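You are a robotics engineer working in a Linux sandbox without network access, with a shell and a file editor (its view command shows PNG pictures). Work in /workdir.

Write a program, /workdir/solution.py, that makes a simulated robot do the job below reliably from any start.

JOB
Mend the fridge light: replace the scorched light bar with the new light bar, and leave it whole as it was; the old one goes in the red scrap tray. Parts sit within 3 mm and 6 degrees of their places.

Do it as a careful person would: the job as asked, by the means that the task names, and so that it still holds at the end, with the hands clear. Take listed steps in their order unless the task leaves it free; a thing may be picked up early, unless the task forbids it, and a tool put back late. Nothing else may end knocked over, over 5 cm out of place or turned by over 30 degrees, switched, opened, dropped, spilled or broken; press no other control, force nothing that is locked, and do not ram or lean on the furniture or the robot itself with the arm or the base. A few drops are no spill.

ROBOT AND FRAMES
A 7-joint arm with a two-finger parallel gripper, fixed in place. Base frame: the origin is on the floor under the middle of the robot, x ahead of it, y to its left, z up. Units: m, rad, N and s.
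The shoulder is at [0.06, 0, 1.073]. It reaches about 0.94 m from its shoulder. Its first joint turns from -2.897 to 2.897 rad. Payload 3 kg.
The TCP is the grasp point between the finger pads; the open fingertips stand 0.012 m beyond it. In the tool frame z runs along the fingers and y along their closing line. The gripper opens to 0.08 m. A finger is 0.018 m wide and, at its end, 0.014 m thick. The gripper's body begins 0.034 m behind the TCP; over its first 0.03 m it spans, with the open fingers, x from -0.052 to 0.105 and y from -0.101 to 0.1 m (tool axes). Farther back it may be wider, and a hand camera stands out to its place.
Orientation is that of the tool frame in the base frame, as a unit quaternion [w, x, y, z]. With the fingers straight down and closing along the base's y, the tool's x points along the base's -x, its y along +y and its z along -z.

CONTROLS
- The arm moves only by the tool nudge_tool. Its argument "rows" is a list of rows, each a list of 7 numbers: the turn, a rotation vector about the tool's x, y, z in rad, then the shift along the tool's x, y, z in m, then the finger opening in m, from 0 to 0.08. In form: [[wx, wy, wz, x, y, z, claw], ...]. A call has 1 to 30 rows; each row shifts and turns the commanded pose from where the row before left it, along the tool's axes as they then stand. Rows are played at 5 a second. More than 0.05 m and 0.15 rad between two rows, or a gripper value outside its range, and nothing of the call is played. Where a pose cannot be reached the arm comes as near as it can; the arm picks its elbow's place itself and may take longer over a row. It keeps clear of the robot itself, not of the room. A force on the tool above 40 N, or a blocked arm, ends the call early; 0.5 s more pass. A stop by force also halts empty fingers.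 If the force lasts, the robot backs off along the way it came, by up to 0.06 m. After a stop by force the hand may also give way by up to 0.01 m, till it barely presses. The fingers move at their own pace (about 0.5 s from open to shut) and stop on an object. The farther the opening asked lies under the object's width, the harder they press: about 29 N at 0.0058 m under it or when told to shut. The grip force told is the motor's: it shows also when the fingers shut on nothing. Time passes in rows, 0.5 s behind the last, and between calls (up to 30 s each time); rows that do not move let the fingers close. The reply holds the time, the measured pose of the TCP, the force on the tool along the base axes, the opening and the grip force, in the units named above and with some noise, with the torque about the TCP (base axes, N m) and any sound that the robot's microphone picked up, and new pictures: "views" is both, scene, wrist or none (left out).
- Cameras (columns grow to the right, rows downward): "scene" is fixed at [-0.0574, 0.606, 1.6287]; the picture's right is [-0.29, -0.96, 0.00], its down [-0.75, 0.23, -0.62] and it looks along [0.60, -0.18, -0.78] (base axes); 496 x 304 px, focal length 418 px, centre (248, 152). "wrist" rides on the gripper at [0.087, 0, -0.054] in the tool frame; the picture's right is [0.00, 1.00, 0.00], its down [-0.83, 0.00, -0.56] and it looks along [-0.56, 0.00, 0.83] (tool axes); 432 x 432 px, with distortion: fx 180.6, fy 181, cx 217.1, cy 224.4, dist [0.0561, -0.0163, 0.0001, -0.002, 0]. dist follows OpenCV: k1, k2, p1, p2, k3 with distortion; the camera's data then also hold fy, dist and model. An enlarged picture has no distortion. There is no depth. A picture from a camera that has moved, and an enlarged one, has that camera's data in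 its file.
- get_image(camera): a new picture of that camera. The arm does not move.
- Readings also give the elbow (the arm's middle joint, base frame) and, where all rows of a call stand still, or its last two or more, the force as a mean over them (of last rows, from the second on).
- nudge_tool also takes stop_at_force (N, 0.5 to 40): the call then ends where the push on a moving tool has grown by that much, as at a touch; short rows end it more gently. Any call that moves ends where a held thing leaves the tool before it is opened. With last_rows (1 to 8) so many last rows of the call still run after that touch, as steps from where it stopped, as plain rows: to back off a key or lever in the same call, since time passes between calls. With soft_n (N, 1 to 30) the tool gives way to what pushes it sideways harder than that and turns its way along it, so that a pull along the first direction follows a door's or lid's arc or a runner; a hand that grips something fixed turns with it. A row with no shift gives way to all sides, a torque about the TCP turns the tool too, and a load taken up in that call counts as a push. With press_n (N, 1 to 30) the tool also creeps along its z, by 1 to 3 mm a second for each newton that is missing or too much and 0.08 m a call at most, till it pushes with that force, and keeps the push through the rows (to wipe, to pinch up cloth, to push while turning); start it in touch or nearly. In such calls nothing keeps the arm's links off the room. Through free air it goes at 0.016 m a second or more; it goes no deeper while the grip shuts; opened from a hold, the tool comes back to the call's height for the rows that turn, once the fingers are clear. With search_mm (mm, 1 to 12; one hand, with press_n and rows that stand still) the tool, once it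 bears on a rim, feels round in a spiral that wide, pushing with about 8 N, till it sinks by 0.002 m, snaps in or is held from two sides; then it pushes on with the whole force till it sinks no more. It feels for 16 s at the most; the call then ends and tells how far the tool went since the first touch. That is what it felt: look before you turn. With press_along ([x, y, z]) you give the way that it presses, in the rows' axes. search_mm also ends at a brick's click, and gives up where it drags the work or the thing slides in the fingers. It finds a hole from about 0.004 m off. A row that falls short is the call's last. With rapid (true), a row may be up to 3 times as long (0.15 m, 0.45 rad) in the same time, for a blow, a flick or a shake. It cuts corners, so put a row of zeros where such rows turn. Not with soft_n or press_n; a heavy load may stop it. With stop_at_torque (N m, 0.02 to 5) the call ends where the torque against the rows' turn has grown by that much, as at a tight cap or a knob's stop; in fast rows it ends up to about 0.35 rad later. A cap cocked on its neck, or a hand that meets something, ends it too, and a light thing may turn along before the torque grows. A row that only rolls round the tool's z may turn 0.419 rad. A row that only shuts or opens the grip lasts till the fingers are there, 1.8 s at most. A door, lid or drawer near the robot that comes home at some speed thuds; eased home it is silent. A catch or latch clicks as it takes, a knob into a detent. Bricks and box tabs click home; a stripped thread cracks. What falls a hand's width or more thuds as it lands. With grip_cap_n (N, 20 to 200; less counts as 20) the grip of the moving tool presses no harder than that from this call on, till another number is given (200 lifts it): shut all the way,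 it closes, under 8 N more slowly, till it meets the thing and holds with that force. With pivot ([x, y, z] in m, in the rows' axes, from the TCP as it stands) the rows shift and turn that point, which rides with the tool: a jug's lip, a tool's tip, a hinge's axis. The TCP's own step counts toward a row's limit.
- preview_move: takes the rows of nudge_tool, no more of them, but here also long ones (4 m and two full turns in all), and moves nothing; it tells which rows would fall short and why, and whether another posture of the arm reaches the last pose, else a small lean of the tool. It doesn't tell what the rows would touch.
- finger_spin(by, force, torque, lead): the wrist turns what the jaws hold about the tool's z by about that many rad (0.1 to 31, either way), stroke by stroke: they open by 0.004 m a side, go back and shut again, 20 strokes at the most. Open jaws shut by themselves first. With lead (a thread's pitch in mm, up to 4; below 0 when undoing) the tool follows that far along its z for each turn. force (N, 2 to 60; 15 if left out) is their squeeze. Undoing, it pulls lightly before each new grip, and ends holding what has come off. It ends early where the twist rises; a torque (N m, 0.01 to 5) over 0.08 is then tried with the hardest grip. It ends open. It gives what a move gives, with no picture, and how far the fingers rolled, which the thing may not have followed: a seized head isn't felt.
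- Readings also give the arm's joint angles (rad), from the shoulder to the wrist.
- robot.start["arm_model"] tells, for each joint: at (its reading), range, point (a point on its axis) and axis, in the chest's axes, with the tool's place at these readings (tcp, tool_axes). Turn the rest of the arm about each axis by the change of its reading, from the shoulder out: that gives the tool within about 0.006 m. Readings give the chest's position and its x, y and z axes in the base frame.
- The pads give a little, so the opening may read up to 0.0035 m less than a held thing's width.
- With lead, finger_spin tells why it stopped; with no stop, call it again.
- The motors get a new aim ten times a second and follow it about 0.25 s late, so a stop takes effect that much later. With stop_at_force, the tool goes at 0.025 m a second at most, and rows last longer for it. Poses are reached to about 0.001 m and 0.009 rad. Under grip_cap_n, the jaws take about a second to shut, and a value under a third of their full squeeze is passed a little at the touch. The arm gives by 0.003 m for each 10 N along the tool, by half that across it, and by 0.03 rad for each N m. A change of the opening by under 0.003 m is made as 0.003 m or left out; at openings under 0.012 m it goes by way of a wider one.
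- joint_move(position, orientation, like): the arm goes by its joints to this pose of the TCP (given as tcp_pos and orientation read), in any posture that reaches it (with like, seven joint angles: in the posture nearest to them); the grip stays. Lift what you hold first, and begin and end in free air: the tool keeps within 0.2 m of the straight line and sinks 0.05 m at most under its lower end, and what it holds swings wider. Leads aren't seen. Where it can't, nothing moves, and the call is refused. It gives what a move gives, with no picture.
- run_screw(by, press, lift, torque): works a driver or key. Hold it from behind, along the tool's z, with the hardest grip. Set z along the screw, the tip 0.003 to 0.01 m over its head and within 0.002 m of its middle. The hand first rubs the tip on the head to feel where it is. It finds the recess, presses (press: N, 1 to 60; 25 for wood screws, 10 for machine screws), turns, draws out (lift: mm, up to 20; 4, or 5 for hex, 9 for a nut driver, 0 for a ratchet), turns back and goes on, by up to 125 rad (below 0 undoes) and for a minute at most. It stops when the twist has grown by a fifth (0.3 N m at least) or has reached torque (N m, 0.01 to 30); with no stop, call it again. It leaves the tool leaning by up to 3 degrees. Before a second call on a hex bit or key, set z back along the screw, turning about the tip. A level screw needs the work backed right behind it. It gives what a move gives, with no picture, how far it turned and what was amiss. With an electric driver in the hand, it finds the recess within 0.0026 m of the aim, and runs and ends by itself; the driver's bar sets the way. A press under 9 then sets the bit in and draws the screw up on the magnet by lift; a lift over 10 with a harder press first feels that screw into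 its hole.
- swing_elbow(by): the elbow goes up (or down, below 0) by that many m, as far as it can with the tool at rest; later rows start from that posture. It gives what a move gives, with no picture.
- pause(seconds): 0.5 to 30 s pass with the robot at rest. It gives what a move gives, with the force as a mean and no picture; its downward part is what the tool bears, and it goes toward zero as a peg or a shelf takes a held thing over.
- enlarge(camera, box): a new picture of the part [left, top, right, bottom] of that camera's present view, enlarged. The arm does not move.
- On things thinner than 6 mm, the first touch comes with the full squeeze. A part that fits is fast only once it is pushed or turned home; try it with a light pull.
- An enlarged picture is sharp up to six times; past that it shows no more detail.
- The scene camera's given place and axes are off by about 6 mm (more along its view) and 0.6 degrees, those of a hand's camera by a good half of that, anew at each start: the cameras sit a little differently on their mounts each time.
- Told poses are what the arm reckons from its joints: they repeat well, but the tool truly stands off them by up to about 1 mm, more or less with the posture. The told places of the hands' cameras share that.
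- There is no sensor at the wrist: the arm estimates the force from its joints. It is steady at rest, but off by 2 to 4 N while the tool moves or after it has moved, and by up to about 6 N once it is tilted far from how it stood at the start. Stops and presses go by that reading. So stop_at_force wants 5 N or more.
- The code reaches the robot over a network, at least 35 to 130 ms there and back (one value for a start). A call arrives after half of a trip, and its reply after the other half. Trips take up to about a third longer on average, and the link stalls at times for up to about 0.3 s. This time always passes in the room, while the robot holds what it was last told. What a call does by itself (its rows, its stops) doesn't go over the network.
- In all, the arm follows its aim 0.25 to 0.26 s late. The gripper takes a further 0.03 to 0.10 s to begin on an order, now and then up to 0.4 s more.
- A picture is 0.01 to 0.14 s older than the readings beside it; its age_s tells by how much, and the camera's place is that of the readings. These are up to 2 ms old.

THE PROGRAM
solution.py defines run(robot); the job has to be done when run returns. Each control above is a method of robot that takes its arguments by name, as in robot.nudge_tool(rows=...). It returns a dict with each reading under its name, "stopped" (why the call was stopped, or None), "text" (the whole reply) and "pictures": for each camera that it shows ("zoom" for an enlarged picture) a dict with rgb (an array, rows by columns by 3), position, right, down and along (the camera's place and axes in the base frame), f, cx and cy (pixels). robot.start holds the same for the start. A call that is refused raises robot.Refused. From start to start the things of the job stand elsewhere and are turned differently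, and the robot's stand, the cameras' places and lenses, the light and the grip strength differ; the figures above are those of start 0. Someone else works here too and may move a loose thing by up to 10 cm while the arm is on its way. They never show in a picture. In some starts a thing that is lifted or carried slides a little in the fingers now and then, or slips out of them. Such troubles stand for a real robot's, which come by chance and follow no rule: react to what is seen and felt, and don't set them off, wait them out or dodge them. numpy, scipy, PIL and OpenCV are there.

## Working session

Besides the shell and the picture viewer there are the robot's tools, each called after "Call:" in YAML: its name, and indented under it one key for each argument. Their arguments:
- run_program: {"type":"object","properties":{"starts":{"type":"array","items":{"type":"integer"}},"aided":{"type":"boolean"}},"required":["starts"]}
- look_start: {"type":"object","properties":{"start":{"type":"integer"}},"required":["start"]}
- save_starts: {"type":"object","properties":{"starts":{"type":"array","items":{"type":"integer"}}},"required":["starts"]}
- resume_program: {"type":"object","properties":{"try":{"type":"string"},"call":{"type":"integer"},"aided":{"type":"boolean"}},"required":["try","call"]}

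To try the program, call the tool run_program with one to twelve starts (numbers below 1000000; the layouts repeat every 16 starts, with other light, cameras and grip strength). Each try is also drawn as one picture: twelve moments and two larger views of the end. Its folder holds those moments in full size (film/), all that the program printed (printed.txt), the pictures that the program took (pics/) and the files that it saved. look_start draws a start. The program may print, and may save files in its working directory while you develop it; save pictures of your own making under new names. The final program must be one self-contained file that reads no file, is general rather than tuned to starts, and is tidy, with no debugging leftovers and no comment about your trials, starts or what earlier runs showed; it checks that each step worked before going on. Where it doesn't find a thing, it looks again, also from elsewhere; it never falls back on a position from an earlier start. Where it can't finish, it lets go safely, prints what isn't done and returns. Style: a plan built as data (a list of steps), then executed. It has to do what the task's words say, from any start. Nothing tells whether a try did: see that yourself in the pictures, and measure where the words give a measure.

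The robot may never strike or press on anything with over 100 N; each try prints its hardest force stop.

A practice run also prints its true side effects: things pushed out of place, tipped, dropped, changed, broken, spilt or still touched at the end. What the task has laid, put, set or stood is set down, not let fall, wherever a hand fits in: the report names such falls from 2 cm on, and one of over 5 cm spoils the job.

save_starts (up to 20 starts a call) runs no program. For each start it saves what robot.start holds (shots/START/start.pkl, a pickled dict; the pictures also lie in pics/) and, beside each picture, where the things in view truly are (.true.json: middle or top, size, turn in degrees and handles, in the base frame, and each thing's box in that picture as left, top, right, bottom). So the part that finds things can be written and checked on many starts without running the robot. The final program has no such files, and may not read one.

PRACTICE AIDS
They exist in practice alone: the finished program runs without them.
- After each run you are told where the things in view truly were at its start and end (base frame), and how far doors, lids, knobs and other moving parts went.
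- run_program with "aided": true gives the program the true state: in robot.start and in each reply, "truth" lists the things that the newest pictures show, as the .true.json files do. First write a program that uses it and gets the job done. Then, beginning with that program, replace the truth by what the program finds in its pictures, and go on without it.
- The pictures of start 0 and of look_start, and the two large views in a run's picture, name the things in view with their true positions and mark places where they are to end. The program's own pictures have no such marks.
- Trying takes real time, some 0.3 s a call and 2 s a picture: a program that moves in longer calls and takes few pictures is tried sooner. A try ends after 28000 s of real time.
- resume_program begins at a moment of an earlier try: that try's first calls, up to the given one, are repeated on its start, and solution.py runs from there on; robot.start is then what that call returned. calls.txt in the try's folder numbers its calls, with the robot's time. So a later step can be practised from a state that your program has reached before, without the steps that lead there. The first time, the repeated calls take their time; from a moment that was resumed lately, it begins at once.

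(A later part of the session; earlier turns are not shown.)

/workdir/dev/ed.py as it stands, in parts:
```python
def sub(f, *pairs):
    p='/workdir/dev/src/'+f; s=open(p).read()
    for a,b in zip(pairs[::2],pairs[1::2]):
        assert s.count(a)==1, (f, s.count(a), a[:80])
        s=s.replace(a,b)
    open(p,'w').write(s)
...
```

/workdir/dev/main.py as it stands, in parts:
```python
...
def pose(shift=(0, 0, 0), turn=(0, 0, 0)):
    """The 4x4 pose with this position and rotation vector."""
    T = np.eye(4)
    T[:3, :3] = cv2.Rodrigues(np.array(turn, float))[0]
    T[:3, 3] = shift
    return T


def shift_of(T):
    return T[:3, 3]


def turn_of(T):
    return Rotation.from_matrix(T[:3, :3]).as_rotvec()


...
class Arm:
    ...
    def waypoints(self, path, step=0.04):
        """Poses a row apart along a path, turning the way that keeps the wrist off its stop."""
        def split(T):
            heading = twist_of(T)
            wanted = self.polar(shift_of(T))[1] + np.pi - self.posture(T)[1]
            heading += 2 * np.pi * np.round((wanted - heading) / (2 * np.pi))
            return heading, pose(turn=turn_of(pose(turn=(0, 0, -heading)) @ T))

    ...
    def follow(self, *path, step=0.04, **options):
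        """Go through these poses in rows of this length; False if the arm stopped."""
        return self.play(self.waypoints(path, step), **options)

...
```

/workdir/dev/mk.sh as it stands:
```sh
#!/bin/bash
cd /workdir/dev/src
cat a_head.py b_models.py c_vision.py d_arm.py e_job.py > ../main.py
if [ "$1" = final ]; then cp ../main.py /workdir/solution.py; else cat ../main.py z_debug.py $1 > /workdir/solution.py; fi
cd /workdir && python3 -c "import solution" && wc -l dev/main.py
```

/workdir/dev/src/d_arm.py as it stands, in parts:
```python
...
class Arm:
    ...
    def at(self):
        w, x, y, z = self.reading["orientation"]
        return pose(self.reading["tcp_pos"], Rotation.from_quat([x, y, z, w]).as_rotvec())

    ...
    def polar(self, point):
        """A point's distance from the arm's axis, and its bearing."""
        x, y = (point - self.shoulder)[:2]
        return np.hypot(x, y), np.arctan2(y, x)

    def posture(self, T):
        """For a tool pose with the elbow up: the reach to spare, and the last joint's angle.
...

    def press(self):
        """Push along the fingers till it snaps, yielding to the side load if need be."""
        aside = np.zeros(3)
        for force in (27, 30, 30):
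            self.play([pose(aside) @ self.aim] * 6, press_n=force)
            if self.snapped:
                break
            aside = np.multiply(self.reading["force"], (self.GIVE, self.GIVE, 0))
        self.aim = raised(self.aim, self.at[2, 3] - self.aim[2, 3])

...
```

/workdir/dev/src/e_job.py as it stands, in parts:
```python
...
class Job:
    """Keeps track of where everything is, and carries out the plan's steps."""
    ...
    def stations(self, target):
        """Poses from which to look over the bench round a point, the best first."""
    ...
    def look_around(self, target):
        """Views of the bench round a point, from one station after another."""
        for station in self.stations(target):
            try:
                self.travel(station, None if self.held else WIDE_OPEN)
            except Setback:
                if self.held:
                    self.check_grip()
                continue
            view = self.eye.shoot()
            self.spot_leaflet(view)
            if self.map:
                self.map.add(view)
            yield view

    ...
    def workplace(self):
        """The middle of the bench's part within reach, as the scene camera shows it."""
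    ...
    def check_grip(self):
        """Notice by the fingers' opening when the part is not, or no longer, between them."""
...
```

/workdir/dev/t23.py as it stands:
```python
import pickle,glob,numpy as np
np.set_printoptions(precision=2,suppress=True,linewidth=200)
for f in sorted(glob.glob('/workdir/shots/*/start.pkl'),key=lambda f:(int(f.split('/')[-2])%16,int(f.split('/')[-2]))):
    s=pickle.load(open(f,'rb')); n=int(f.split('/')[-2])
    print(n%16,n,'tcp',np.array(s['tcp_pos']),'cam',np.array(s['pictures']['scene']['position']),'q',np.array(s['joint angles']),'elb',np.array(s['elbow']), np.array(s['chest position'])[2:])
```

```bash
cd /workdir; python3 dev/t23.py | awk '$2>16' | sed 's/  */ /g; s/\[ /[/g' | cut -c1-125; for r in 012_start18 025_start15 026_start12 036_start108; do grep -m2 "meet the robot" runs/$r/log.txt | sed 's/ err .* q7/ q7/' | cut -c1-230; done
```

```text
0 3008 tcp [0.49 0.26 1.08] cam [-0.24 0.57 1.38] q [0.55 -0.13 0. 2.19 0. 1.08 0.55] elb [0.1 0.02 1.4 ] [1.07]
0 3024 tcp [0.13 0.52 1.07] cam [-0.07 0.65 1.56] q [1.37 -0.07 0.06 2.15 0. 1.06 1.43] elb [0.07 0.06 1.39] [1.07]
1 3009 tcp [0.49 0.2 1.01] cam [0.19 -0.26 1.14] q [0.43 -0.13 0. 2.39 0. 0.88 0.43] elb [0.1 0.02 1.4 ] [1.07]
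1 3025 tcp [0.12 0.47 1.05] cam [-0.22 0.87 1.59] q [1.29 -0.21 0.15 2.36 0.04 0.98 1.42] elb [0.05 0.02 1.4 ] [1.07]
2 3010 tcp [0.41 0.17 1.01] cam [-0.41 0.78 1.45] q [0.45 -0.41 0. 2.66 0. 0.89 0.46] elb [0.01 -0.02 1.4 ] [1.07]
2 3026 tcp [0.11 0.39 1.08] cam [0.23 -0.32 1.12] q [1.31 -0.48 0.13 2.53 0.07 1.09 1.4 ] elb [0.03 -0.07 1.39] [1.07]
3 3011 tcp [0.48 0.05 1.05] cam [0.1 0.7 1.41] q [0.1 -0.34 0.02 2.5 0.01 0.99 0.11] elb [0.03 -0. 1.4 ] [1.07]
3 3027 tcp [0.31 0.41 1.08] cam [0.21 0.67 1.54] q [1.1 -0.22 -0.08 2.29 -0.02 1.07 1.03] elb [0.07 0.01 1.4 ] [1.07]
4 3012 tcp [0.25 0.38 1.01] cam [-0.27 0.6 1.45] q [1.1 -0.3 0. 2.56 0. 0.88 1.1 ] elb [0.05 -0.01 1.4 ] [1.07]
4 3028 tcp [0.03 0.48 1.02] cam [-0.31 0.56 1.46] q [0.99 -0.15 0.63 2.36 0.11 0.91 1.54] elb [0.03 0.04 1.39] [1.07]
5 3013 tcp [0.44 0.13 1.05] cam [-0.35 0.85 1.48] q [0.3 -0.42 0.04 2.56 0.02 1. 0.33] elb [0.01 -0.01 1.4 ] [1.07]
5 3029 tcp [0.08 0.49 1.03] cam [-0.48 0.59 1.42] q [1.22 -0.12 0.3 2.32 0.04 0.93 1.49] elb [0.05 0.05 1.4 ] [1.07]
6 3014 tcp [0.43 0.29 1.06] cam [-0.4 0.49 1.36] q [0.64 -0.23 0.02 2.36 0.01 1.02 0.66] elb [0.06 0.01 1.4 ] [1.07]
6 3030 tcp [0.28 0.43 1.07] cam [-0.23 0.68 1.56] q [1.08 -0.17 0.01 2.27 0. 1.05 1.09] elb [0.07 0.03 1.4 ] [1.07]
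6 3046 tcp [0.09 0.51 1.09] cam [-0.21 0.73 1.57] q [1.25 -0.13 0.26 2.17 0.04 1.1 1.49] elb [0.05 0.04 1.4 ] [1.07]
6 3062 tcp [0.38 0.18 1.03] cam [-0.18 0.53 1.63] q [0.47 -0.52 0.03 2.7 0.02 0.96 0.48] elb [-0.02 -0.04 1.39] [1.07]
6 3078 tcp [-0.15 0.46 1.1 ] cam [-0.44 0.71 1.47] q [1.64 -0.15 0.34 2.15 0.06 1.14 1.96] elb [0.03 0.03 1.4 ] [1.07]
6 3094 tcp [0.26 0.44 1.08] cam [-0.26 0.72 1.53] q [1.13 -0.21 0.01 2.28 0. 1.07 1.13] elb [0.07 0.01 1.4 ] [1.07]
6 3110 tcp [0.12 0.43 1.1 ] cam [-0.39 0.67 1.38] q [1.33 -0.38 0.1 2.4 0.04 1.13 1.4 ] elb [0.04 -0.04 1.4 ] [1.07]
7 3015 tcp [0. 0.53 1.02] cam [0.14 0.25 1.74] q [1.65 0. 0.03 2.2 0. 0.94 1.68] elb [0.05 0.08 1.39] [1.07]
7 3031 tcp [0.03 0.37 1.09] cam [-0.6 0.66 1.4 ] q [1.2 -0.61 0.41 2.55 0.24 1.17 1.44] elb [-0.01 -0.1 1.38] [1.07]
7 3047 tcp [-0.08 0.46 1.1 ] cam [-0.45 0.72 1.57] q [1.05 -0.3 0.76 2.24 0.23 1.13 1.69] elb [-0.01 -0.01 1.39] [1.07]
7 3063 tcp [0.1 0.39 1.1 ] cam [-0.56 0.87 1.37] q [1.32 -0.52 0.13 2.5 0.07 1.16 1.4 ] elb [0.03 -0.08 1.39] [1.07]
7 3079 tcp [0. 0.49 1.02] cam [-0.57 0.83 1.38] q [0.91 -0.15 0.77 2.33 0.13 0.93 1.58] elb [0.02 0.04 1.39] [1.07]
7 3095 tcp [0.47 0.3 1.09] cam [-0.47 0.57 1.59] q [0.62 -0.14 0.02 2.19 0. 1.09 0.63] elb [0.09 0.02 1.4 ] [1.07]
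7 3111 tcp [-0.18 0.45 1.05] cam [-0.4 0.59 1.65] q [2.01 -0.09 0.04 2.22 0.01 1.01 2.06] elb [0.03 0.05 1.4 ] [1.07]
7 3127 tcp [-0.11 0.52 1.03] cam [0.25 -0.02 1.56] q [2.04 0.04 -0.15 2.14 0.01 0.96 1.88] elb [0.03 0.09 1.39] [1.07]
8 1112 tcp [0.21 0.35 1.09] cam [-0.43 0.57 1.45] q [1.15 -0.54 0.01 2.56 0.01 1.13 1.15] elb [0.02 -0.08 1.39] [1.07]
8 1128 tcp [-0.14 0.37 1.11] cam [-0.49 0.51 1.5 ] q [0.95 -0.74 0.92 2.35 0.58 1.34 1.57] elb [-0.1 -0.1 1.34] [1.07]
8 3000 tcp [-0.07 0.47 1.11] cam [-0.31 0.6 1.56] q [0.97 -0.3 0.79 2.2 0.23 1.17 1.66] elb [-0.01 -0. 1.39] [1.07]
8 3016 tcp [0.37 0.37 1.03] cam [-0.42 0.46 1.4 ] q [0.86 -0.14 0. 2.35 0. 0.94 0.86] elb [0.08 0.03 1.4 ] [1.07]
8 3032 tcp [0.38 0.27 1.04] cam [-0.46 0.39 1.35] q [0.68 -0.35 0.01 2.52 0.01 0.97 0.69] elb [0.04 -0.02 1.4 ] [1.07]
8 3048 tcp [0.02 0.39 1.08] cam [-0.42 0.75 1.43] q [1.13 -0.57 0.49 2.54 0.28 1.13 1.43] elb [-0.02 -0.08 1.38] [1.07]
8 3064 tcp [0.19 0.52 1.1 ] cam [-0.49 0.53 1.36] q [1.32 -0.04 0.01 2.05 0. 1.13 1.33] elb [0.08 0.07 1.39] [1.07]
8 3080 tcp [0.38 0.28 1.01] cam [-0.27 0.58 1.57] q [0.73 -0.28 0.01 2.56 0. 0.87 0.73] elb [0.05 -0. 1.4 ] [1.07]
8 3096 tcp [-0.12 0.44 1.03] cam [0.29 0.03 1.54] q [1.49 -0.17 0.47 2.36 0.09 0.93 1.89] elb [0.03 0.02 1.4 ] [1.07]
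8 3112 tcp [0.15 0.47 1.02] cam [-0.3 0.59 1.57] q [1.37 -0.15 0.01 2.38 0. 0.91 1.38] elb [0.07 0.03 1.4 ] [1.07]
8 3128 tcp [-0.16 0.35 1.11] cam [-0.43 0.67 1.56] q [1. -0.8 0.92 2.37 0.62 1.37 1.6 ] elb [-0.1 -0.13 1.33] [1.07]
8 3144 tcp [0.11 0.4 1.05] cam [-0.37 0.52 1.5 ] q [1.33 -0.43 0.11 2.58 0.05 0.99 1.4 ] elb [0.04 -0.05 1.39] [1.07]
8 3160 tcp [-0.16 0.53 1.04] cam [-0.36 0.58 1.54] q [2.21 0.11 -0.26 2.01 0.03 1.03 1.94] elb [0.01 0.1 1.38] [1.07]
9 3001 tcp [0.36 0.14 1.06] cam [-0.18 0.68 2.11] q [0.42 -0.69 0.02 2.74 0.01 1.09 0.43] elb [-0.07 -0.05 1.37] [1.07]
9 3017 tcp [0.5 0.15 1. ] cam [-0.23 0.9 1.62] q [0.33 -0.16 0.01 2.44 0. 0.86 0.33] elb [0.09 0.01 1.4 ] [1.07]
9 3033 tcp [0.16 0.5 1.02] cam [-0.51 0.94 1.2 ] q [1.35 -0.04 0.01 2.27 0. 0.92 1.37] elb [0.07 0.07 1.39] [1.07]
10 3002 tcp [-0.09 0.39 1.03] cam [-0.49 0.79 1.43] q [1.71 -0.35 0.22 2.54 0.09 0.95 1.87] elb [0.05 -0.04 1.4 ] [1.07]
10 3018 tcp [0.21 0.38 1.04] cam [-0.17 0.68 1.64] q [1.17 -0.38 0.02 2.55 0.01 0.97 1.18] elb [0.04 -0.04 1.4 ] [1.07]
10 3034 tcp [0.45 0.21 1.1 ] cam [-0.37 0.68 1.46] q [0.5 -0.34 0. 2.37 0. 1.12 0.5 ] elb [0.03 -0.01 1.4 ] [1.07]
11 3003 tcp [0.46 0.17 1.07] cam [-0.05 0.93 1.42] q [0.4 -0.35 0. 2.44 0. 1.05 0.4 ] elb [0.03 -0.01 1.4 ] [1.07]
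11 3019 tcp [0.43 0.04 1.03] cam [0.03 0.85 1.48] q [0.11 -0.49 0.01 2.68 0. 0.95 0.12] elb [-0.02 -0.01 1.39] [1.07]
11 3035 tcp [0.48 -0.06 1.02] cam [0.17 1. 1.37] q [-0.1 -0.3 -0.03 2.54 -0.01 0.9 -0.12] elb [0.05 -0. 1.4 ] [1.07]
12 3004 tcp [0.43 0.21 1.09] cam [-0.3 0.84 1.42] q [0.5 -0.38 0.01 2.42 0. 1.1 0.51] elb [0.02 -0.02 1.4 ] [1.07]
12 3020 tcp [0.38 0.41 1.01] cam [-0.14 0.82 1.56] q [0.9 -0.01 0.01 2.25 0. 0.9 0.91] elb [0.11 0.06 1.39] [1.07]
12 3036 tcp [0.41 0.34 1.06] cam [-0.19 0.64 1.55] q [0.76 -0.17 0. 2.29 0. 1.02 0.76] elb [0.08 0.02 1.4 ] [1.07]
13 3005 tcp [0.39 0.28 1.04] cam [-0.43 0.87 1.49] q [0.7 -0.3 0. 2.48 0. 0.97 0.7 ] elb [0.05 -0.01 1.4 ] [1.07]
13 3021 tcp [-0.11 0.5 1.06] cam [-0.3 1.08 1.5 ] q [1.12 -0.07 0.76 2.16 0.06 1.03 1.86] elb [0.02 0.06 1.39] [1.07]
13 3037 tcp [0.24 0.3 1. ] cam [-0.24 0.9 1.65] q [1.02 -0.52 0. 2.77 0. 0.89 1.02] elb [0.01 -0.07 1.39] [1.07]
14 3006 tcp [0.03 0.48 1.01] cam [-0.33 0.78 1.4 ] q [1.03 -0.13 0.6 2.38 0.1 0.88 1.56] elb [0.03 0.05 1.39] [1.07]
14 3022 tcp [0.4 0.09 1.06] cam [-0.38 0.67 1.39] q [0.25 -0.61 0.01 2.67 0. 1.07 0.26] elb [-0.05 -0.03 1.38] [1.07]
14 3038 tcp [-0.08 0.45 1.09] cam [-0.35 0.68 1.48] q [1.23 -0.31 0.6 2.29 0.2 1.12 1.73] elb [0. -0.02 1.39] [1.07]
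15 3007 tcp [0.42 0.24 1.05] cam [0.09 0.84 1.49] q [0.56 -0.32 0.03 2.47 0.01 0.99 0.58] elb [0.04 -0.01 1.4 ] [1.07]
15 3023 tcp [0.4 0.09 1.09] cam [0.04 0.74 1.53] q [0.25 -0.63 0.02 2.62 0.01 1.16 0.26] elb [-0.06 -0.03 1.38] [1.07]
15 3039 tcp [0.46 0.16 1.01] cam [-0.02 0.78 1.45] q [0.36 -0.27 0.01 2.55 0.01 0.87 0.38] elb [0.05 -0. 1.4 ] [1.07]
  #177 t239.4 n13  at -312.1 -495.2 380.4 | 30 217 -279  q7 0.06  ["out of reach, approached as far as the arm can: row 12 (row 12: the arm would meet the robot's body; short by 0.01 m and 0.017 rad)"]
  #119 t197.1 n24  at 115.5 -122.3 169.1 | 955 361 -2262  q7 2.07,0.78,-1.46  ["out of reach, approached as far as the arm can: row 22 (row 22: the arm would meet the robot's body; short by 0.011 m and 0.07 rad)"]
  #120 t198.0 n10 {'stop_at_force': 6} at 115.7 -121.9 167.2 | 955 361 -2262  q7 2.08,0.78,-1.45  ["out of reach, approached as far as the arm can: row 2 (row 2: the arm would meet the robot's body; short by 0.005 m and 0.0 rad)"]
  #174 t333.0 n15  at 116.2 -129.2 169.7 | 177 -720 452  q7 -1.16,0.88,2.24  ["out of reach, approached as far as the arm can: row 13 (row 13: the arm would meet the robot's body; short by 0.001 m and 0.07 rad)"]
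  #208 t375.2 n15  at -1.5 -126.5 191.8 | 144 -429 640  q7 -1.50,0.91,2.31  ["out of reach, approached as far as the arm can: row 11 (row 11: the arm would meet the robot's body; short by 0.001 m and 0.105 rad)"]
```

```bash
cd /workdir; for r in runs/05[134]*; do echo -n "${r:9}: "; grep " q7 " $r/log.txt | sed 's/.*q7 [^,]*,[^,]*,\([-0-9.]*\).*/\1/' | awk 'NR==1||NR==3||NR==8||NR==20||NR==50||NR==100||NR==150{printf "%s ",$1}'; echo; done | awk '$2>0.15||$2<-0.15'; grep -c "" /dev/null; grep -n "joint_move" dev/src/*.py | head
```

```text
start1101: -0.30 0.45 0.18 0.12 0.26 0.26 0.34 
start1102: 0.22 0.86 0.65 0.57 0.56 0.52 0.39 
start1103: -0.24 0.58 0.29 0.27 0.26 0.40 0.46 
start1106: -0.45 0.26 -0.06 0.06 0.28 0.35 0.61 
start1109: -0.32 0.42 0.12 0.10 0.13 0.20 0.25 
start1111: -0.17 0.63 0.36 0.29 0.26 0.36 0.66 
start1112: -0.28 0.53 0.26 0.26 0.34 0.31 0.24 
start1114: -0.34 0.33 0.01 0.13 0.19 0.17 0.29 
start1115: -0.28 0.56 0.30 0.27 0.35 0.35 0.36 
start1116: 0.19 0.75 0.50 0.47 0.49 0.43 0.45 
start1120: -0.54 0.21 -0.15 0.02 -0.02 -0.28 0.14 
start1122: 0.24 0.88 0.64 0.57 0.48 0.49 0.51 
start1124: -0.17 0.59 0.28 0.30 0.34 0.32 0.45 
start1126: 0.33 0.93 0.82 0.64 0.69 0.53 0.47 
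start1127: -0.78 -0.10 -0.37 -0.28 -0.22 -0.15 -0.12 
start1128: 0.97 0.97 0.97 
start1133: 0.17 0.85 0.64 0.56 0.56 0.46 0.45 
start1134: -0.32 0.38 0.09 0.13 0.20 0.24 0.30 
0
```

```bash
cd /workdir; PYTHONPATH=dev python3 - <<'EOF'
from ed import *
sub('d_arm.py', '''    def press(self):''', '''    def unfold(self, T):
        """Go to a pose joint by joint, ending with the elbow straight up; False if it fails."""
        x, y, z, w = Rotation.from_matrix(T[:3, :3]).as_quat().tolist()
        like = np.array([self.polar(shift_of(T))[1], 0, 0, 2, 0, 1.2, self.posture(T)[1]])
        with suppress(self.robot.Refused):
            self.reading = self.robot.joint_move(
                position=shift_of(T).tolist(), orientation=[w, x, y, z], like=like.tolist())
            self.aim = self.at
        return norm(shift_of(self.at - T)) < 0.01

    def press(self):''')
sub('e_job.py', '''                if self.held:
                    self.check_grip()
                continue
''', '''                if self.held:
                    self.check_grip()
                free = not self.held and self.arm.at[2, 3] > self.bench + 0.24
                if not (free and self.arm.unfold(station)):  # it may be in its own way
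                    continue
''')
EOF
dev/mk.sh
```

```text
1641 dev/main.py
```

Call:
run_program:
  starts: [1128,3128,3000,3047,3021,3160,3111,3127,3001,3048,3031,3002]

```text
start 1128: the program ran to its end; ended at 16 s after 18 calls; force stops 0; side effects: none; picture: runs/059_start1128/film.png
truly, at the start (base frame, m): new light bar middle [0.43, 0.579, 0.746], turned 43.0 degrees; reflector middle [0.131, 0.626, 0.792], turned -45.0 degrees; diffuser middle [0.131, 0.626, 0.802], turned -45.0 degrees; push clip middle [0.091, 0.665, 0.804], turned -45.0 degrees; push clip middle [0.17, 0.586, 0.804], turned -45.0 degrees; light cover middle [0.131, 0.626, 0.795], turned -45.0 degrees; scorched light bar middle [0.131, 0.626, 0.78], turned -45.0 degrees; red scrap tray top [0.27, 0.483, 0.744], turned -147.0 degrees
truly, at the end (base frame, m): new light bar middle [0.43, 0.579, 0.746], turned 43.0 degrees; reflector middle [0.131, 0.626, 0.792], turned -45.0 degrees; diffuser middle [0.131, 0.626, 0.802], turned -45.0 degrees; push clip middle [0.091, 0.665, 0.804], turned -45.0 degrees; push clip middle [0.17, 0.586, 0.804], turned -45.0 degrees; light cover middle [0.131, 0.626, 0.795], turned -45.0 degrees; scorched light bar middle [0.131, 0.626, 0.78], turned -45.0 degrees; red scrap tray top [0.27, 0.483, 0.744], turned -147.0 degrees
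Stopped: could not find the jig.
Not done: find the light and measure its place; see where the bench is bare; find the tray and the new bar; take the cover off; take the diffuser out; pull the first clip; pull the second clip; lift the reflector off; lay the scorched bar in the scrap tray; set the new bar on the pins; put the reflector back; push the second clip home; push the first clip home; put the diffuser back; snap the cover on; see that the light is whole.
calls 18 pics 0 ['could not find the jig']

start 3128: the program ran to its end; ended at 12 s after 18 calls; force stops 0; side effects: none; picture: runs/059_start3128/film.png
truly, at the start (base frame, m): new light bar middle [0.43, 0.579, 0.746], turned 43.0 degrees; reflector middle [0.131, 0.626, 0.792], turned -45.0 degrees; diffuser middle [0.131, 0.626, 0.802], turned -45.0 degrees; push clip middle [0.091, 0.665, 0.804], turned -45.0 degrees; push clip middle [0.17, 0.586, 0.804], turned -45.0 degrees; light cover middle [0.131, 0.626, 0.795], turned -45.0 degrees; scorched light bar middle [0.131, 0.626, 0.78], turned -45.0 degrees; red scrap tray top [0.27, 0.483, 0.744], turned -147.0 degrees
truly, at the end (base frame, m): new light bar middle [0.43, 0.579, 0.746], turned 43.0 degrees; reflector middle [0.131, 0.626, 0.792], turned -45.0 degrees; diffuser middle [0.131, 0.626, 0.802], turned -45.0 degrees; push clip middle [0.091, 0.665, 0.804], turned -45.0 degrees; push clip middle [0.17, 0.586, 0.804], turned -45.0 degrees; light cover middle [0.131, 0.626, 0.795], turned -45.0 degrees; scorched light bar middle [0.131, 0.626, 0.78], turned -45.0 degrees; red scrap tray top [0.27, 0.483, 0.744], turned -147.0 degrees
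Stopped: could not find the jig.
Not done: find the light and measure its place; see where the bench is bare; find the tray and the new bar; take the cover off; take the diffuser out; pull the first clip; pull the second clip; lift the reflector off; lay the scorched bar in the scrap tray; set the new bar on the pins; put the reflector back; push the second clip home; push the first clip home; put the diffuser back; snap the cover on; see that the light is whole.
calls 18 pics 0 ['could not find the jig']

start 3000: the program ran to its end; ended at 369 s after 223 calls; force stops 0; side effects: none; picture: runs/059_start3000/film.png
truly, at the start (base frame, m): new light bar middle [0.43, 0.579, 0.746], turned 43.0 degrees; reflector middle [0.131, 0.626, 0.792], turned -45.0 degrees; diffuser middle [0.131, 0.626, 0.802], turned -45.0 degrees; push clip middle [0.091, 0.665, 0.804], turned -45.0 degrees; push clip middle [0.17, 0.586, 0.804], turned -45.0 degrees; light cover middle [0.131, 0.626, 0.795], turned -45.0 degrees; scorched light bar middle [0.131, 0.626, 0.78], turned -45.0 degrees; red scrap tray top [0.27, 0.483, 0.744], turned -147.0 degrees
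truly, at the end (base frame, m): new light bar middle [0.131, 0.626, 0.78], turned -45.0 degrees; reflector middle [0.131, 0.626, 0.792], turned -45.0 degrees; diffuser middle [0.131, 0.626, 0.802], turned -44.0 degrees; push clip middle [0.091, 0.665, 0.804], turned -46.0 degrees; push clip middle [0.17, 0.586, 0.804], turned -44.0 degrees; light cover middle [0.131, 0.626, 0.795], turned -45.0 degrees; scorched light bar middle [0.27, 0.483, 0.75], turned 33.0 degrees; red scrap tray top [0.27, 0.483, 0.744], turned -147.0 degrees; scrap tray middle [0.27, 0.483, 0.752], turned -147.0 degrees; leaflet middle [0.27, 0.85, 0.873], turned -31.0 degrees
The light is mended and the scorched bar is in the scrap tray.
calls 223 pics 50

start 3047: the program ran to its end; ended at 372 s after 223 calls; force stops 0; side effects: none; picture: runs/059_start3047/film.png
truly, at the start (base frame, m): new light bar middle [0.442, 0.546, 0.746], turned -31.0 degrees; reflector middle [0.131, 0.626, 0.792], turned -45.0 degrees; diffuser middle [0.131, 0.626, 0.802], turned -45.0 degrees; push clip middle [0.091, 0.665, 0.804], turned -45.0 degrees; push clip middle [0.17, 0.586, 0.804], turned -45.0 degrees; light cover middle [0.131, 0.626, 0.795], turned -45.0 degrees; scorched light bar middle [0.131, 0.626, 0.78], turned -45.0 degrees; red scrap tray top [0.276, 0.409, 0.744], turned -30.0 degrees
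truly, at the end (base frame, m): new light bar middle [0.131, 0.626, 0.78], turned -45.0 degrees; reflector middle [0.131, 0.626, 0.792], turned -45.0 degrees; diffuser middle [0.131, 0.626, 0.802], turned -45.0 degrees; push clip middle [0.091, 0.665, 0.804], turned -45.0 degrees; push clip middle [0.17, 0.586, 0.804], turned -46.0 degrees; light cover middle [0.131, 0.626, 0.795], turned -45.0 degrees; scorched light bar middle [0.276, 0.409, 0.75], turned -30.0 degrees; red scrap tray top [0.276, 0.409, 0.744], turned -30.0 degrees; scrap tray middle [0.276, 0.409, 0.752], turned -30.0 degrees
The light is mended and the scorched bar is in the scrap tray.
calls 223 pics 50

start 3021: the program ran to its end; ended at 363 s after 219 calls; force stops 0; side effects: none; picture: runs/059_start3021/film.png
truly, at the start (base frame, m): new light bar middle [0.508, 0.642, 0.746], turned -168.0 degrees; reflector middle [0.201, 0.697, 0.792], turned -45.0 degrees; diffuser middle [0.201, 0.697, 0.802], turned -45.0 degrees; push clip middle [0.162, 0.736, 0.804], turned -45.0 degrees; push clip middle [0.241, 0.657, 0.804], turned -45.0 degrees; light cover middle [0.201, 0.697, 0.795], turned -45.0 degrees; scorched light bar middle [0.201, 0.697, 0.78], turned -45.0 degrees; red scrap tray top [0.338, 0.412, 0.744], turned -11.0 degrees
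truly, at the end (base frame, m): new light bar middle [0.201, 0.697, 0.78], turned 135.0 degrees; reflector middle [0.202, 0.696, 0.792], turned -45.0 degrees; diffuser middle [0.202, 0.697, 0.802], turned -45.0 degrees; push clip middle [0.162, 0.736, 0.804], turned -45.0 degrees; push clip middle [0.241, 0.657, 0.804], turned -46.0 degrees; light cover middle [0.201, 0.697, 0.795], turned -45.0 degrees; scorched light bar middle [0.339, 0.412, 0.75], turned -11.0 degrees; red scrap tray top [0.338, 0.412, 0.744], turned -11.0 degrees; scrap tray middle [0.338, 0.412, 0.752], turned -11.0 degrees
The light is mended and the scorched bar is in the scrap tray.
calls 219 pics 50

start 3160: the program ran to its end; ended at 365 s after 223 calls; force stops 0; side effects: none; picture: runs/059_start3160/film.png
truly, at the start (base frame, m): new light bar middle [0.43, 0.579, 0.746], turned 43.0 degrees; reflector middle [0.131, 0.626, 0.792], turned -45.0 degrees; diffuser middle [0.131, 0.626, 0.802], turned -45.0 degrees; push clip middle [0.091, 0.665, 0.804], turned -45.0 degrees; push clip middle [0.17, 0.586, 0.804], turned -45.0 degrees; light cover middle [0.131, 0.626, 0.795], turned -45.0 degrees; scorched light bar middle [0.131, 0.626, 0.78], turned -45.0 degrees; red scrap tray top [0.27, 0.483, 0.744], turned -147.0 degrees
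truly, at the end (base frame, m): new light bar middle [0.131, 0.626, 0.78], turned -45.0 degrees; reflector middle [0.131, 0.626, 0.792], turned -45.0 degrees; diffuser middle [0.131, 0.626, 0.802], turned -45.0 degrees; push clip middle [0.091, 0.665, 0.804], turned -45.0 degrees; push clip middle [0.17, 0.586, 0.804], turned -46.0 degrees; light cover middle [0.131, 0.626, 0.795], turned -45.0 degrees; scorched light bar middle [0.271, 0.483, 0.75], turned 33.0 degrees; red scrap tray top [0.27, 0.483, 0.744], turned -147.0 degrees; scrap tray middle [0.27, 0.483, 0.752], turned -147.0 degrees; leaflet middle [0.27, 0.85, 0.873], turned -31.0 degrees
The light is mended and the scorched bar is in the scrap tray.
calls 223 pics 50

start 3111: the program ran to its end; ended at 358 s after 225 calls; force stops 0; side effects: none; picture: runs/059_start3111/film.png
truly, at the start (base frame, m): new light bar middle [0.442, 0.546, 0.746], turned -31.0 degrees; reflector middle [0.131, 0.626, 0.792], turned -45.0 degrees; diffuser middle [0.131, 0.626, 0.802], turned -45.0 degrees; push clip middle [0.091, 0.665, 0.804], turned -45.0 degrees; push clip middle [0.17, 0.586, 0.804], turned -45.0 degrees; light cover middle [0.131, 0.626, 0.795], turned -45.0 degrees; scorched light bar middle [0.131, 0.626, 0.78], turned -45.0 degrees; red scrap tray top [0.276, 0.409, 0.744], turned -30.0 degrees
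truly, at the end (base frame, m): new light bar middle [0.13, 0.626, 0.78], turned -45.0 degrees; reflector middle [0.131, 0.626, 0.792], turned -45.0 degrees; diffuser middle [0.131, 0.626, 0.802], turned -45.0 degrees; push clip middle [0.091, 0.665, 0.804], turned -45.0 degrees; push clip middle [0.17, 0.586, 0.804], turned -47.0 degrees; light cover middle [0.131, 0.626, 0.795], turned -45.0 degrees; scorched light bar middle [0.276, 0.409, 0.75], turned -30.0 degrees; red scrap tray top [0.276, 0.409, 0.744], turned -30.0 degrees; scrap tray middle [0.276, 0.409, 0.752], turned -30.0 degrees
The light is mended and the scorched bar is in the scrap tray.
calls 225 pics 50

start 3127: the program ran to its end; ended at 370 s after 223 calls; force stops 0; side effects: none; picture: runs/059_start3127/film.png
truly, at the start (base frame, m): new light bar middle [0.442, 0.546, 0.746], turned -31.0 degrees; reflector middle [0.131, 0.626, 0.792], turned -45.0 degrees; diffuser middle [0.131, 0.626, 0.802], turned -45.0 degrees; push clip middle [0.091, 0.665, 0.804], turned -45.0 degrees; push clip middle [0.17, 0.586, 0.804], turned -45.0 degrees; light cover middle [0.131, 0.626, 0.795], turned -45.0 degrees; scorched light bar middle [0.131, 0.626, 0.78], turned -45.0 degrees; red scrap tray top [0.276, 0.409, 0.744], turned -30.0 degrees
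truly, at the end (base frame, m): new light bar middle [0.131, 0.625, 0.78], turned -45.0 degrees; reflector middle [0.131, 0.626, 0.792], turned -45.0 degrees; diffuser middle [0.132, 0.625, 0.802], turned -45.0 degrees; push clip middle [0.091, 0.665, 0.804], turned -46.0 degrees; push clip middle [0.17, 0.586, 0.804], turned -45.0 degrees; light cover middle [0.131, 0.626, 0.795], turned -45.0 degrees; scorched light bar middle [0.277, 0.408, 0.75], turned -30.0 degrees; red scrap tray top [0.276, 0.409, 0.744], turned -30.0 degrees; scrap tray middle [0.276, 0.409, 0.752], turned -30.0 degrees
The light is mended and the scorched bar is in the scrap tray.
calls 223 pics 50

start 3001: the program ran to its end; ended at 372 s after 228 calls; force stops 0; side effects: none; picture: runs/059_start3001/film.png
truly, at the start (base frame, m): new light bar middle [0.307, 0.55, 0.746], turned -134.0 degrees; reflector middle [0.308, 0.732, 0.792], turned -45.0 degrees; diffuser middle [0.308, 0.732, 0.802], turned -45.0 degrees; light cover middle [0.308, 0.732, 0.795], turned -45.0 degrees; red scrap tray top [0.543, 0.554, 0.744], turned 119.0 degrees
truly, at the end (base frame, m): new light bar middle [0.307, 0.732, 0.78], turned -45.0 degrees; reflector middle [0.308, 0.732, 0.792], turned -45.0 degrees; diffuser middle [0.308, 0.732, 0.802], turned -45.0 degrees; push clip middle [0.268, 0.771, 0.804], turned -46.0 degrees; push clip middle [0.347, 0.692, 0.803], turned -45.0 degrees; light cover middle [0.308, 0.732, 0.795], turned -45.0 degrees; scorched light bar middle [0.545, 0.555, 0.75], turned -61.0 degrees; red scrap tray top [0.543, 0.554, 0.744], turned 119.0 degrees
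The light is mended and the scorched bar is in the scrap tray.
calls 228 pics 57

start 3048: the program ran to its end; ended at 370 s after 223 calls; force stops 0; side effects: none; picture: runs/059_start3048/film.png
truly, at the start (base frame, m): new light bar middle [0.43, 0.579, 0.746], turned 43.0 degrees; reflector middle [0.131, 0.626, 0.792], turned -45.0 degrees; diffuser middle [0.131, 0.626, 0.802], turned -45.0 degrees; push clip middle [0.091, 0.665, 0.804], turned -45.0 degrees; push clip middle [0.17, 0.586, 0.804], turned -45.0 degrees; light cover middle [0.131, 0.626, 0.795], turned -45.0 degrees; scorched light bar middle [0.131, 0.626, 0.78], turned -45.0 degrees; red scrap tray top [0.27, 0.483, 0.744], turned -147.0 degrees; scrap tray middle [0.27, 0.483, 0.752], turned -147.0 degrees
truly, at the end (base frame, m): new light bar middle [0.131, 0.626, 0.78], turned -45.0 degrees; reflector middle [0.132, 0.626, 0.792], turned -45.0 degrees; diffuser middle [0.132, 0.626, 0.802], turned -45.0 degrees; push clip middle [0.091, 0.665, 0.804], turned -46.0 degrees; push clip middle [0.17, 0.586, 0.804], turned -45.0 degrees; light cover middle [0.131, 0.626, 0.795], turned -45.0 degrees; scorched light bar middle [0.271, 0.484, 0.75], turned 33.0 degrees; red scrap tray top [0.27, 0.483, 0.744], turned -147.0 degrees; scrap tray middle [0.27, 0.483, 0.752], turned -147.0 degrees; leaflet middle [0.27, 0.85, 0.873], turned -31.0 degrees
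The light is mended and the scorched bar is in the scrap tray.
calls 223 pics 50

start 3031: the program ran to its end; ended at 511 s after 288 calls; force stops 0; side effects: none; picture: runs/059_start3031/film.png
truly, at the start (base frame, m): new light bar middle [0.442, 0.546, 0.746], turned -31.0 degrees; reflector middle [0.131, 0.626, 0.792], turned -45.0 degrees; diffuser middle [0.131, 0.626, 0.802], turned -45.0 degrees; push clip middle [0.091, 0.665, 0.804], turned -45.0 degrees; push clip middle [0.17, 0.586, 0.804], turned -45.0 degrees; light cover middle [0.131, 0.626, 0.795], turned -45.0 degrees; scorched light bar middle [0.131, 0.626, 0.78], turned -45.0 degrees; red scrap tray top [0.276, 0.409, 0.744], turned -30.0 degrees; scrap tray middle [0.276, 0.409, 0.752], turned -30.0 degrees
truly, at the end (base frame, m): new light bar middle [0.13, 0.626, 0.78], turned -46.0 degrees; reflector middle [0.131, 0.626, 0.792], turned -45.0 degrees; diffuser middle [0.131, 0.626, 0.802], turned -45.0 degrees; push clip middle [0.091, 0.665, 0.804], turned -143.0 degrees; push clip middle [0.17, 0.586, 0.804], turned -46.0 degrees; light cover middle [0.131, 0.626, 0.795], turned -45.0 degrees; scorched light bar middle [0.277, 0.408, 0.75], turned -30.0 degrees; red scrap tray top [0.276, 0.409, 0.744], turned -30.0 degrees; scrap tray middle [0.276, 0.409, 0.752], turned -30.0 degrees
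The light is mended and the scorched bar is in the scrap tray.
calls 288 pics 64 ['the arm was stopped on its way', 'the second clip is not in the hand', 'the second clip does not lie right', 'the arm was stopped on its way', 'the cover is not in the hand', 'the cover does not lie right', 'the cover does not lie right']

start 3002: the program ran to its end; ended at 374 s after 219 calls; force stops 0; side effects: none; picture: runs/059_start3002/film.png
truly, at the start (base frame, m): new light bar middle [0.503, 0.672, 0.746], turned -156.0 degrees; reflector middle [0.308, 0.732, 0.792], turned -45.0 degrees; diffuser middle [0.308, 0.732, 0.802], turned -45.0 degrees; push clip middle [0.268, 0.771, 0.804], turned -45.0 degrees; light cover middle [0.308, 0.732, 0.795], turned -45.0 degrees; scorched light bar middle [0.308, 0.732, 0.78], turned -45.0 degrees; red scrap tray top [0.594, 0.498, 0.744], turned 40.0 degrees
truly, at the end (base frame, m): new light bar middle [0.307, 0.732, 0.78], turned 135.0 degrees; reflector middle [0.308, 0.732, 0.792], turned -45.0 degrees; diffuser middle [0.308, 0.732, 0.802], turned -45.0 degrees; push clip middle [0.268, 0.771, 0.804], turned -47.0 degrees; push clip middle [0.347, 0.692, 0.804], turned -49.0 degrees; light cover middle [0.308, 0.732, 0.795], turned -45.0 degrees; scorched light bar middle [0.594, 0.497, 0.75], turned 40.0 degrees; red scrap tray top [0.594, 0.498, 0.744], turned 40.0 degrees
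The light is mended and the scorched bar is in the scrap tray.
calls 219 pics 50
```

```bash
cd /workdir; cat > dev/src/x_probe.py <<'EOF'

def run(robot):
    j = Job(robot); arm = j.arm
    def show(tag):
        r = arm.reading; print(tag, np.round(r['tcp_pos'], 3), np.round(r['joint angles'], 2), np.round(r['elbow'], 2), [x[:160] for x in r['text'].split('\n') if 'reach' in x])
    show('start')
    T = next(j.stations(j.workplace())); print('station', np.round(shift_of(T), 3))
    def jm(T, like):
        x, y, z, w = Rotation.from_matrix(T[:3, :3]).as_quat().tolist()
        kw = dict(like=np.array([arm.polar(shift_of(T))[1], 0, 0, 2, 0, 1.2, arm.posture(T)[1]]).tolist()) if like else {}
        try:
            arm.reading = robot.joint_move(position=shift_of(T).tolist(), orientation=[w, x, y, z], **kw); arm.aim = arm.at; show('jm ok'); return True
        except Exception as e: print('jm', like, repr(e)[:300])
    if jm(T, True) or jm(T, False): return
    d = shift_of(arm.at) - arm.shoulder; d[2] = 0; d /= norm(d)
    arm.follow(pose(0.1 * d) @ arm.aim); show('out')
    if jm(T, True) or jm(T, False): return
    arm.follow(T); show('follow')
EOF
dev/mk.sh x_probe.py
```

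```text
1641 dev/main.py
```

Call:
run_program:
  starts: [1128,3128]

```text
start 1128: the program ran to its end; ended at 5 s after 6 calls; force stops 0; side effects: none; picture: runs/060_start1128/film.png
truly, at the start (base frame, m): new light bar middle [0.43, 0.579, 0.746], turned 43.0 degrees; reflector middle [0.131, 0.626, 0.792], turned -45.0 degrees; diffuser middle [0.131, 0.626, 0.802], turned -45.0 degrees; push clip middle [0.091, 0.665, 0.804], turned -45.0 degrees; push clip middle [0.17, 0.586, 0.804], turned -45.0 degrees; light cover middle [0.131, 0.626, 0.795], turned -45.0 degrees; scorched light bar middle [0.131, 0.626, 0.78], turned -45.0 degrees; red scrap tray top [0.27, 0.483, 0.744], turned -147.0 degrees
truly, at the end (base frame, m): new light bar middle [0.43, 0.579, 0.746], turned 43.0 degrees; reflector middle [0.131, 0.626, 0.792], turned -45.0 degrees; diffuser middle [0.131, 0.626, 0.802], turned -45.0 degrees; push clip middle [0.091, 0.665, 0.804], turned -45.0 degrees; push clip middle [0.17, 0.586, 0.804], turned -45.0 degrees; light cover middle [0.131, 0.626, 0.795], turned -45.0 degrees; scorched light bar middle [0.131, 0.626, 0.78], turned -45.0 degrees; red scrap tray top [0.27, 0.483, 0.744], turned -147.0 degrees
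start [-0.14  0.37  1.11] [ 0.95 -0.74  0.92  2.35  0.58  1.34  1.57] [-0.1  -0.1   1.34] []
station [0.29 0.42 1.1 ]
jm True Refused('it found no way there; nothing moved')
jm False Refused('it found no way there; nothing moved')
out [-0.19  0.46  1.11] [ 0.34 -1.04  1.25  2.    0.95  1.61  1.38] [-0.21 -0.01  1.26] []
jm True Refused('it found no way there; nothing moved')
jm False Refused('it found no way there; nothing moved')
follow [-0.03  0.45  1.11] [ 0.01 -1.56  1.01  2.2   1.17  1.94  0.5 ] [-0.26  0.07  1.12] ["out of reach, approached as far as the arm can: row 5 (row 5: the arm would meet the robot's body; short by 0.023 m and 0.052 rad)"]

start 3128: the program ran to its end; ended at 4 s after 6 calls; force stops 0; side effects: none; picture: runs/060_start3128/film.png
truly, at the start (base frame, m): new light bar middle [0.43, 0.579, 0.746], turned 43.0 degrees; reflector middle [0.131, 0.626, 0.792], turned -45.0 degrees; diffuser middle [0.131, 0.626, 0.802], turned -45.0 degrees; push clip middle [0.091, 0.665, 0.804], turned -45.0 degrees; push clip middle [0.17, 0.586, 0.804], turned -45.0 degrees; light cover middle [0.131, 0.626, 0.795], turned -45.0 degrees; scorched light bar middle [0.131, 0.626, 0.78], turned -45.0 degrees; red scrap tray top [0.27, 0.483, 0.744], turned -147.0 degrees
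truly, at the end (base frame, m): new light bar middle [0.43, 0.579, 0.746], turned 43.0 degrees; reflector middle [0.131, 0.626, 0.792], turned -45.0 degrees; diffuser middle [0.131, 0.626, 0.802], turned -45.0 degrees; push clip middle [0.091, 0.665, 0.804], turned -45.0 degrees; push clip middle [0.17, 0.586, 0.804], turned -45.0 degrees; light cover middle [0.131, 0.626, 0.795], turned -45.0 degrees; scorched light bar middle [0.131, 0.626, 0.78], turned -45.0 degrees; red scrap tray top [0.27, 0.483, 0.744], turned -147.0 degrees
start [-0.16  0.35  1.11] [ 1.   -0.8   0.92  2.37  0.62  1.37  1.6 ] [-0.1  -0.13  1.33] []
station [0.3  0.35 1.1 ]
jm True Refused('it found no way there; nothing moved')
jm False Refused('it found no way there; nothing moved')
out [-0.22  0.43  1.11] [ 0.51 -0.88  1.26  2.05  0.82  1.49  1.52] [-0.18 -0.04  1.29] []
jm True Refused('it found no way there; nothing moved')
jm False Refused('it found no way there; nothing moved')
follow [-0.06  0.41  1.11] [ 0.18 -1.53  1.    2.28  1.1   1.91  0.63] [-0.26  0.01  1.13] ["out of reach, approached as far as the arm can: row 5 (row 5: the arm would meet the robot's body; short by 0.04 m and 0.07 rad)"]
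```

```bash
cd /workdir; cat > dev/src/x_probe.py <<'EOF'

def run(robot):
    j = Job(robot); arm = j.arm
    def show(tag):
        r = arm.reading; print(tag, np.round(r['tcp_pos'], 3), np.round(r['joint angles'], 2), np.round(r['elbow'], 2), [x[:160] for x in r['text'].split('\n') if 'reach' in x])
    show('start')
    print(robot.start['arm_model']['range'])
    T = next(j.stations(j.workplace())); print('station', np.round(shift_of(T), 3))
    def preview(*path):
        ps = [arm.aim, *arm.waypoints(path)][:31]; st = [inv(a) @ b for a, b in zip(ps, ps[1:])]
        r = robot.preview_move(rows=[[*turn_of(s).tolist(), *shift_of(s).tolist(), 0.08] for s in st]); print('pv', list(r), r['text'][:420])
    preview(T)
    for k in range(2):
        arm.reading = robot.swing_elbow(by=0.2); show('swing')
    preview(T)
    for W in arm.waypoints([T])[1::3]:
        arm.follow(W); show('go')
EOF
dev/mk.sh x_probe.py
```

```text
1641 dev/main.py
```

Call:
run_program:
  starts: [1128,3128]

```text
start 1128: the program ran to its end; ended at 7 s after 8 calls; force stops 0; side effects: none; picture: runs/061_start1128/film.png
truly, at the start (base frame, m): new light bar middle [0.43, 0.579, 0.746], turned 43.0 degrees; reflector middle [0.131, 0.626, 0.792], turned -45.0 degrees; diffuser middle [0.131, 0.626, 0.802], turned -45.0 degrees; push clip middle [0.091, 0.665, 0.804], turned -45.0 degrees; push clip middle [0.17, 0.586, 0.804], turned -45.0 degrees; light cover middle [0.131, 0.626, 0.795], turned -45.0 degrees; scorched light bar middle [0.131, 0.626, 0.78], turned -45.0 degrees; red scrap tray top [0.27, 0.483, 0.744], turned -147.0 degrees
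truly, at the end (base frame, m): new light bar middle [0.43, 0.579, 0.746], turned 43.0 degrees; reflector middle [0.131, 0.626, 0.792], turned -45.0 degrees; diffuser middle [0.131, 0.626, 0.802], turned -45.0 degrees; push clip middle [0.091, 0.665, 0.804], turned -45.0 degrees; push clip middle [0.17, 0.586, 0.804], turned -45.0 degrees; light cover middle [0.131, 0.626, 0.795], turned -45.0 degrees; scorched light bar middle [0.131, 0.626, 0.78], turned -45.0 degrees; red scrap tray top [0.27, 0.483, 0.744], turned -147.0 degrees
start [-0.14  0.37  1.11] [ 0.95 -0.74  0.92  2.35  0.58  1.34  1.57] [-0.1  -0.1   1.34] []
[[-2.86234, 2.86234], [-1.72788, 1.72788], [-2.86234, 2.86234], [0.10472, 3.03687], [-2.86234, 2.86234], [-0.57596, 3.12414], [-3.64774, 2.07694]]
station [0.29 0.42 1.1 ]
pv ['stopped', 'text', 'would fall short', 'pictures'] would fall short: row 3, 4, 5, 6, 7, 8, 9, 10, 11 (row 3: the arm would meet the robot's body; short by 0.03 m and 0.07 rad; another posture of the arm reaches the last pose)
swing [-0.14  0.37  1.11] [ 0.95 -0.74  0.92  2.35  0.58  1.34  1.57] [-0.1  -0.1   1.34] ['out of reach, approached as far as the arm can: row 1']
swing [-0.14  0.37  1.11] [ 0.95 -0.74  0.92  2.35  0.58  1.34  1.57] [-0.1  -0.1   1.34] ['out of reach, approached as far as the arm can: row 1']
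pv ['stopped', 'text', 'would fall short', 'pictures'] would fall short: row 3, 4, 5, 6, 7, 8, 9, 10, 11 (row 3: the arm would meet the robot's body; short by 0.03 m and 0.07 rad; another posture of the arm reaches the last pose)
go [-0.06  0.38  1.11] [ 0.44 -1.25  1.    2.36  0.91  1.68  0.88] [-0.23 -0.06  1.21] []
go [-0.06  0.38  1.11] [ 0.44 -1.25  1.    2.37  0.91  1.68  0.88] [-0.23 -0.06  1.21] ["out of reach, approached as far as the arm can: row 1 (row 1: the arm would meet the robot's body; short by 0.04 m and 0.105 rad)"]
go [-0.06  0.38  1.11] [ 0.44 -1.25  1.    2.37  0.91  1.68  0.88] [-0.23 -0.06  1.21] ["out of reach, approached as far as the arm can: row 1 (row 1: the arm would meet the robot's body; short by 0.04 m and 0.105 rad)"]
go [-0.06  0.38  1.11] [ 0.44 -1.25  1.    2.37  0.91  1.68  0.88] [-0.23 -0.06  1.21] ["out of reach, approached as far as the arm can: row 1 (row 1: the arm would meet the robot's body; short by 0.04 m and 0.105 rad)"]

start 3128: the program ran to its end; ended at 7 s after 8 calls; force stops 0; side effects: none; picture: runs/061_start3128/film.png
truly, at the start (base frame, m): new light bar middle [0.43, 0.579, 0.746], turned 43.0 degrees; reflector middle [0.131, 0.626, 0.792], turned -45.0 degrees; diffuser middle [0.131, 0.626, 0.802], turned -45.0 degrees; push clip middle [0.091, 0.665, 0.804], turned -45.0 degrees; push clip middle [0.17, 0.586, 0.804], turned -45.0 degrees; light cover middle [0.131, 0.626, 0.795], turned -45.0 degrees; scorched light bar middle [0.131, 0.626, 0.78], turned -45.0 degrees; red scrap tray top [0.27, 0.483, 0.744], turned -147.0 degrees
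truly, at the end (base frame, m): new light bar middle [0.43, 0.579, 0.746], turned 43.0 degrees; reflector middle [0.131, 0.626, 0.792], turned -45.0 degrees; diffuser middle [0.131, 0.626, 0.802], turned -45.0 degrees; push clip middle [0.091, 0.665, 0.804], turned -45.0 degrees; push clip middle [0.17, 0.586, 0.804], turned -45.0 degrees; light cover middle [0.131, 0.626, 0.795], turned -45.0 degrees; scorched light bar middle [0.131, 0.626, 0.78], turned -45.0 degrees; red scrap tray top [0.27, 0.483, 0.744], turned -147.0 degrees
start [-0.16  0.35  1.11] [ 1.   -0.8   0.92  2.37  0.62  1.37  1.6 ] [-0.1  -0.13  1.33] []
[[-2.86234, 2.86234], [-1.72788, 1.72788], [-2.86234, 2.86234], [0.10472, 3.03687], [-2.86234, 2.86234], [-0.57596, 3.12414], [-3.64774, 2.07694]]
station [0.3  0.35 1.1 ]
pv ['stopped', 'text', 'would fall short', 'pictures'] would fall short: row 4, 5, 6, 7, 8, 9, 10, 11, 12 (row 4: the arm would meet the robot's body; short by 0.019 m and 0.035 rad; another posture of the arm reaches the last pose)
swing [-0.16  0.35  1.11] [ 1.25 -0.62  0.75  2.39  0.43  1.26  1.77] [-0.04 -0.11  1.37] ['out of reach, approached as far as the arm can: row 1']
swing [-0.16  0.35  1.11] [ 1.25 -0.62  0.75  2.39  0.43  1.26  1.76] [-0.04 -0.11  1.37] ['out of reach, approached as far as the arm can: row 1']
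pv ['stopped', 'text', 'would fall short', 'pictures'] would fall short: row 4, 5, 6, 7, 8, 9, 10, 11, 12 (row 4: the arm would meet the robot's body; short by 0.019 m and 0.035 rad; another posture of the arm reaches the last pose)
go [-0.09  0.35  1.11] [ 0.86 -0.95  0.88  2.46  0.65  1.44  1.21] [-0.14 -0.13  1.3 ] []
go [-0.03  0.35  1.11] [ 0.49 -1.31  0.93  2.48  0.86  1.67  0.73] [-0.23 -0.08  1.2 ] ["out of reach, approached as far as the arm can: row 2 (row 2: the arm would meet the robot's body; short by 0.019 m and 0.035 rad)"]
go [-0.03  0.35  1.11] [ 0.5  -1.3   0.93  2.48  0.86  1.67  0.73] [-0.23 -0.08  1.2 ] ["out of reach, approached as far as the arm can: row 1 (row 1: the arm would meet the robot's body; short by 0.034 m and 0.07 rad)"]
go [-0.03  0.35  1.11] [ 0.5  -1.3   0.93  2.48  0.86  1.67  0.73] [-0.23 -0.08  1.2 ] ["out of reach, approached as far as the arm can: row 1 (row 1: the arm would meet the robot's body; short by 0.036 m and 0.07 rad)"]
```

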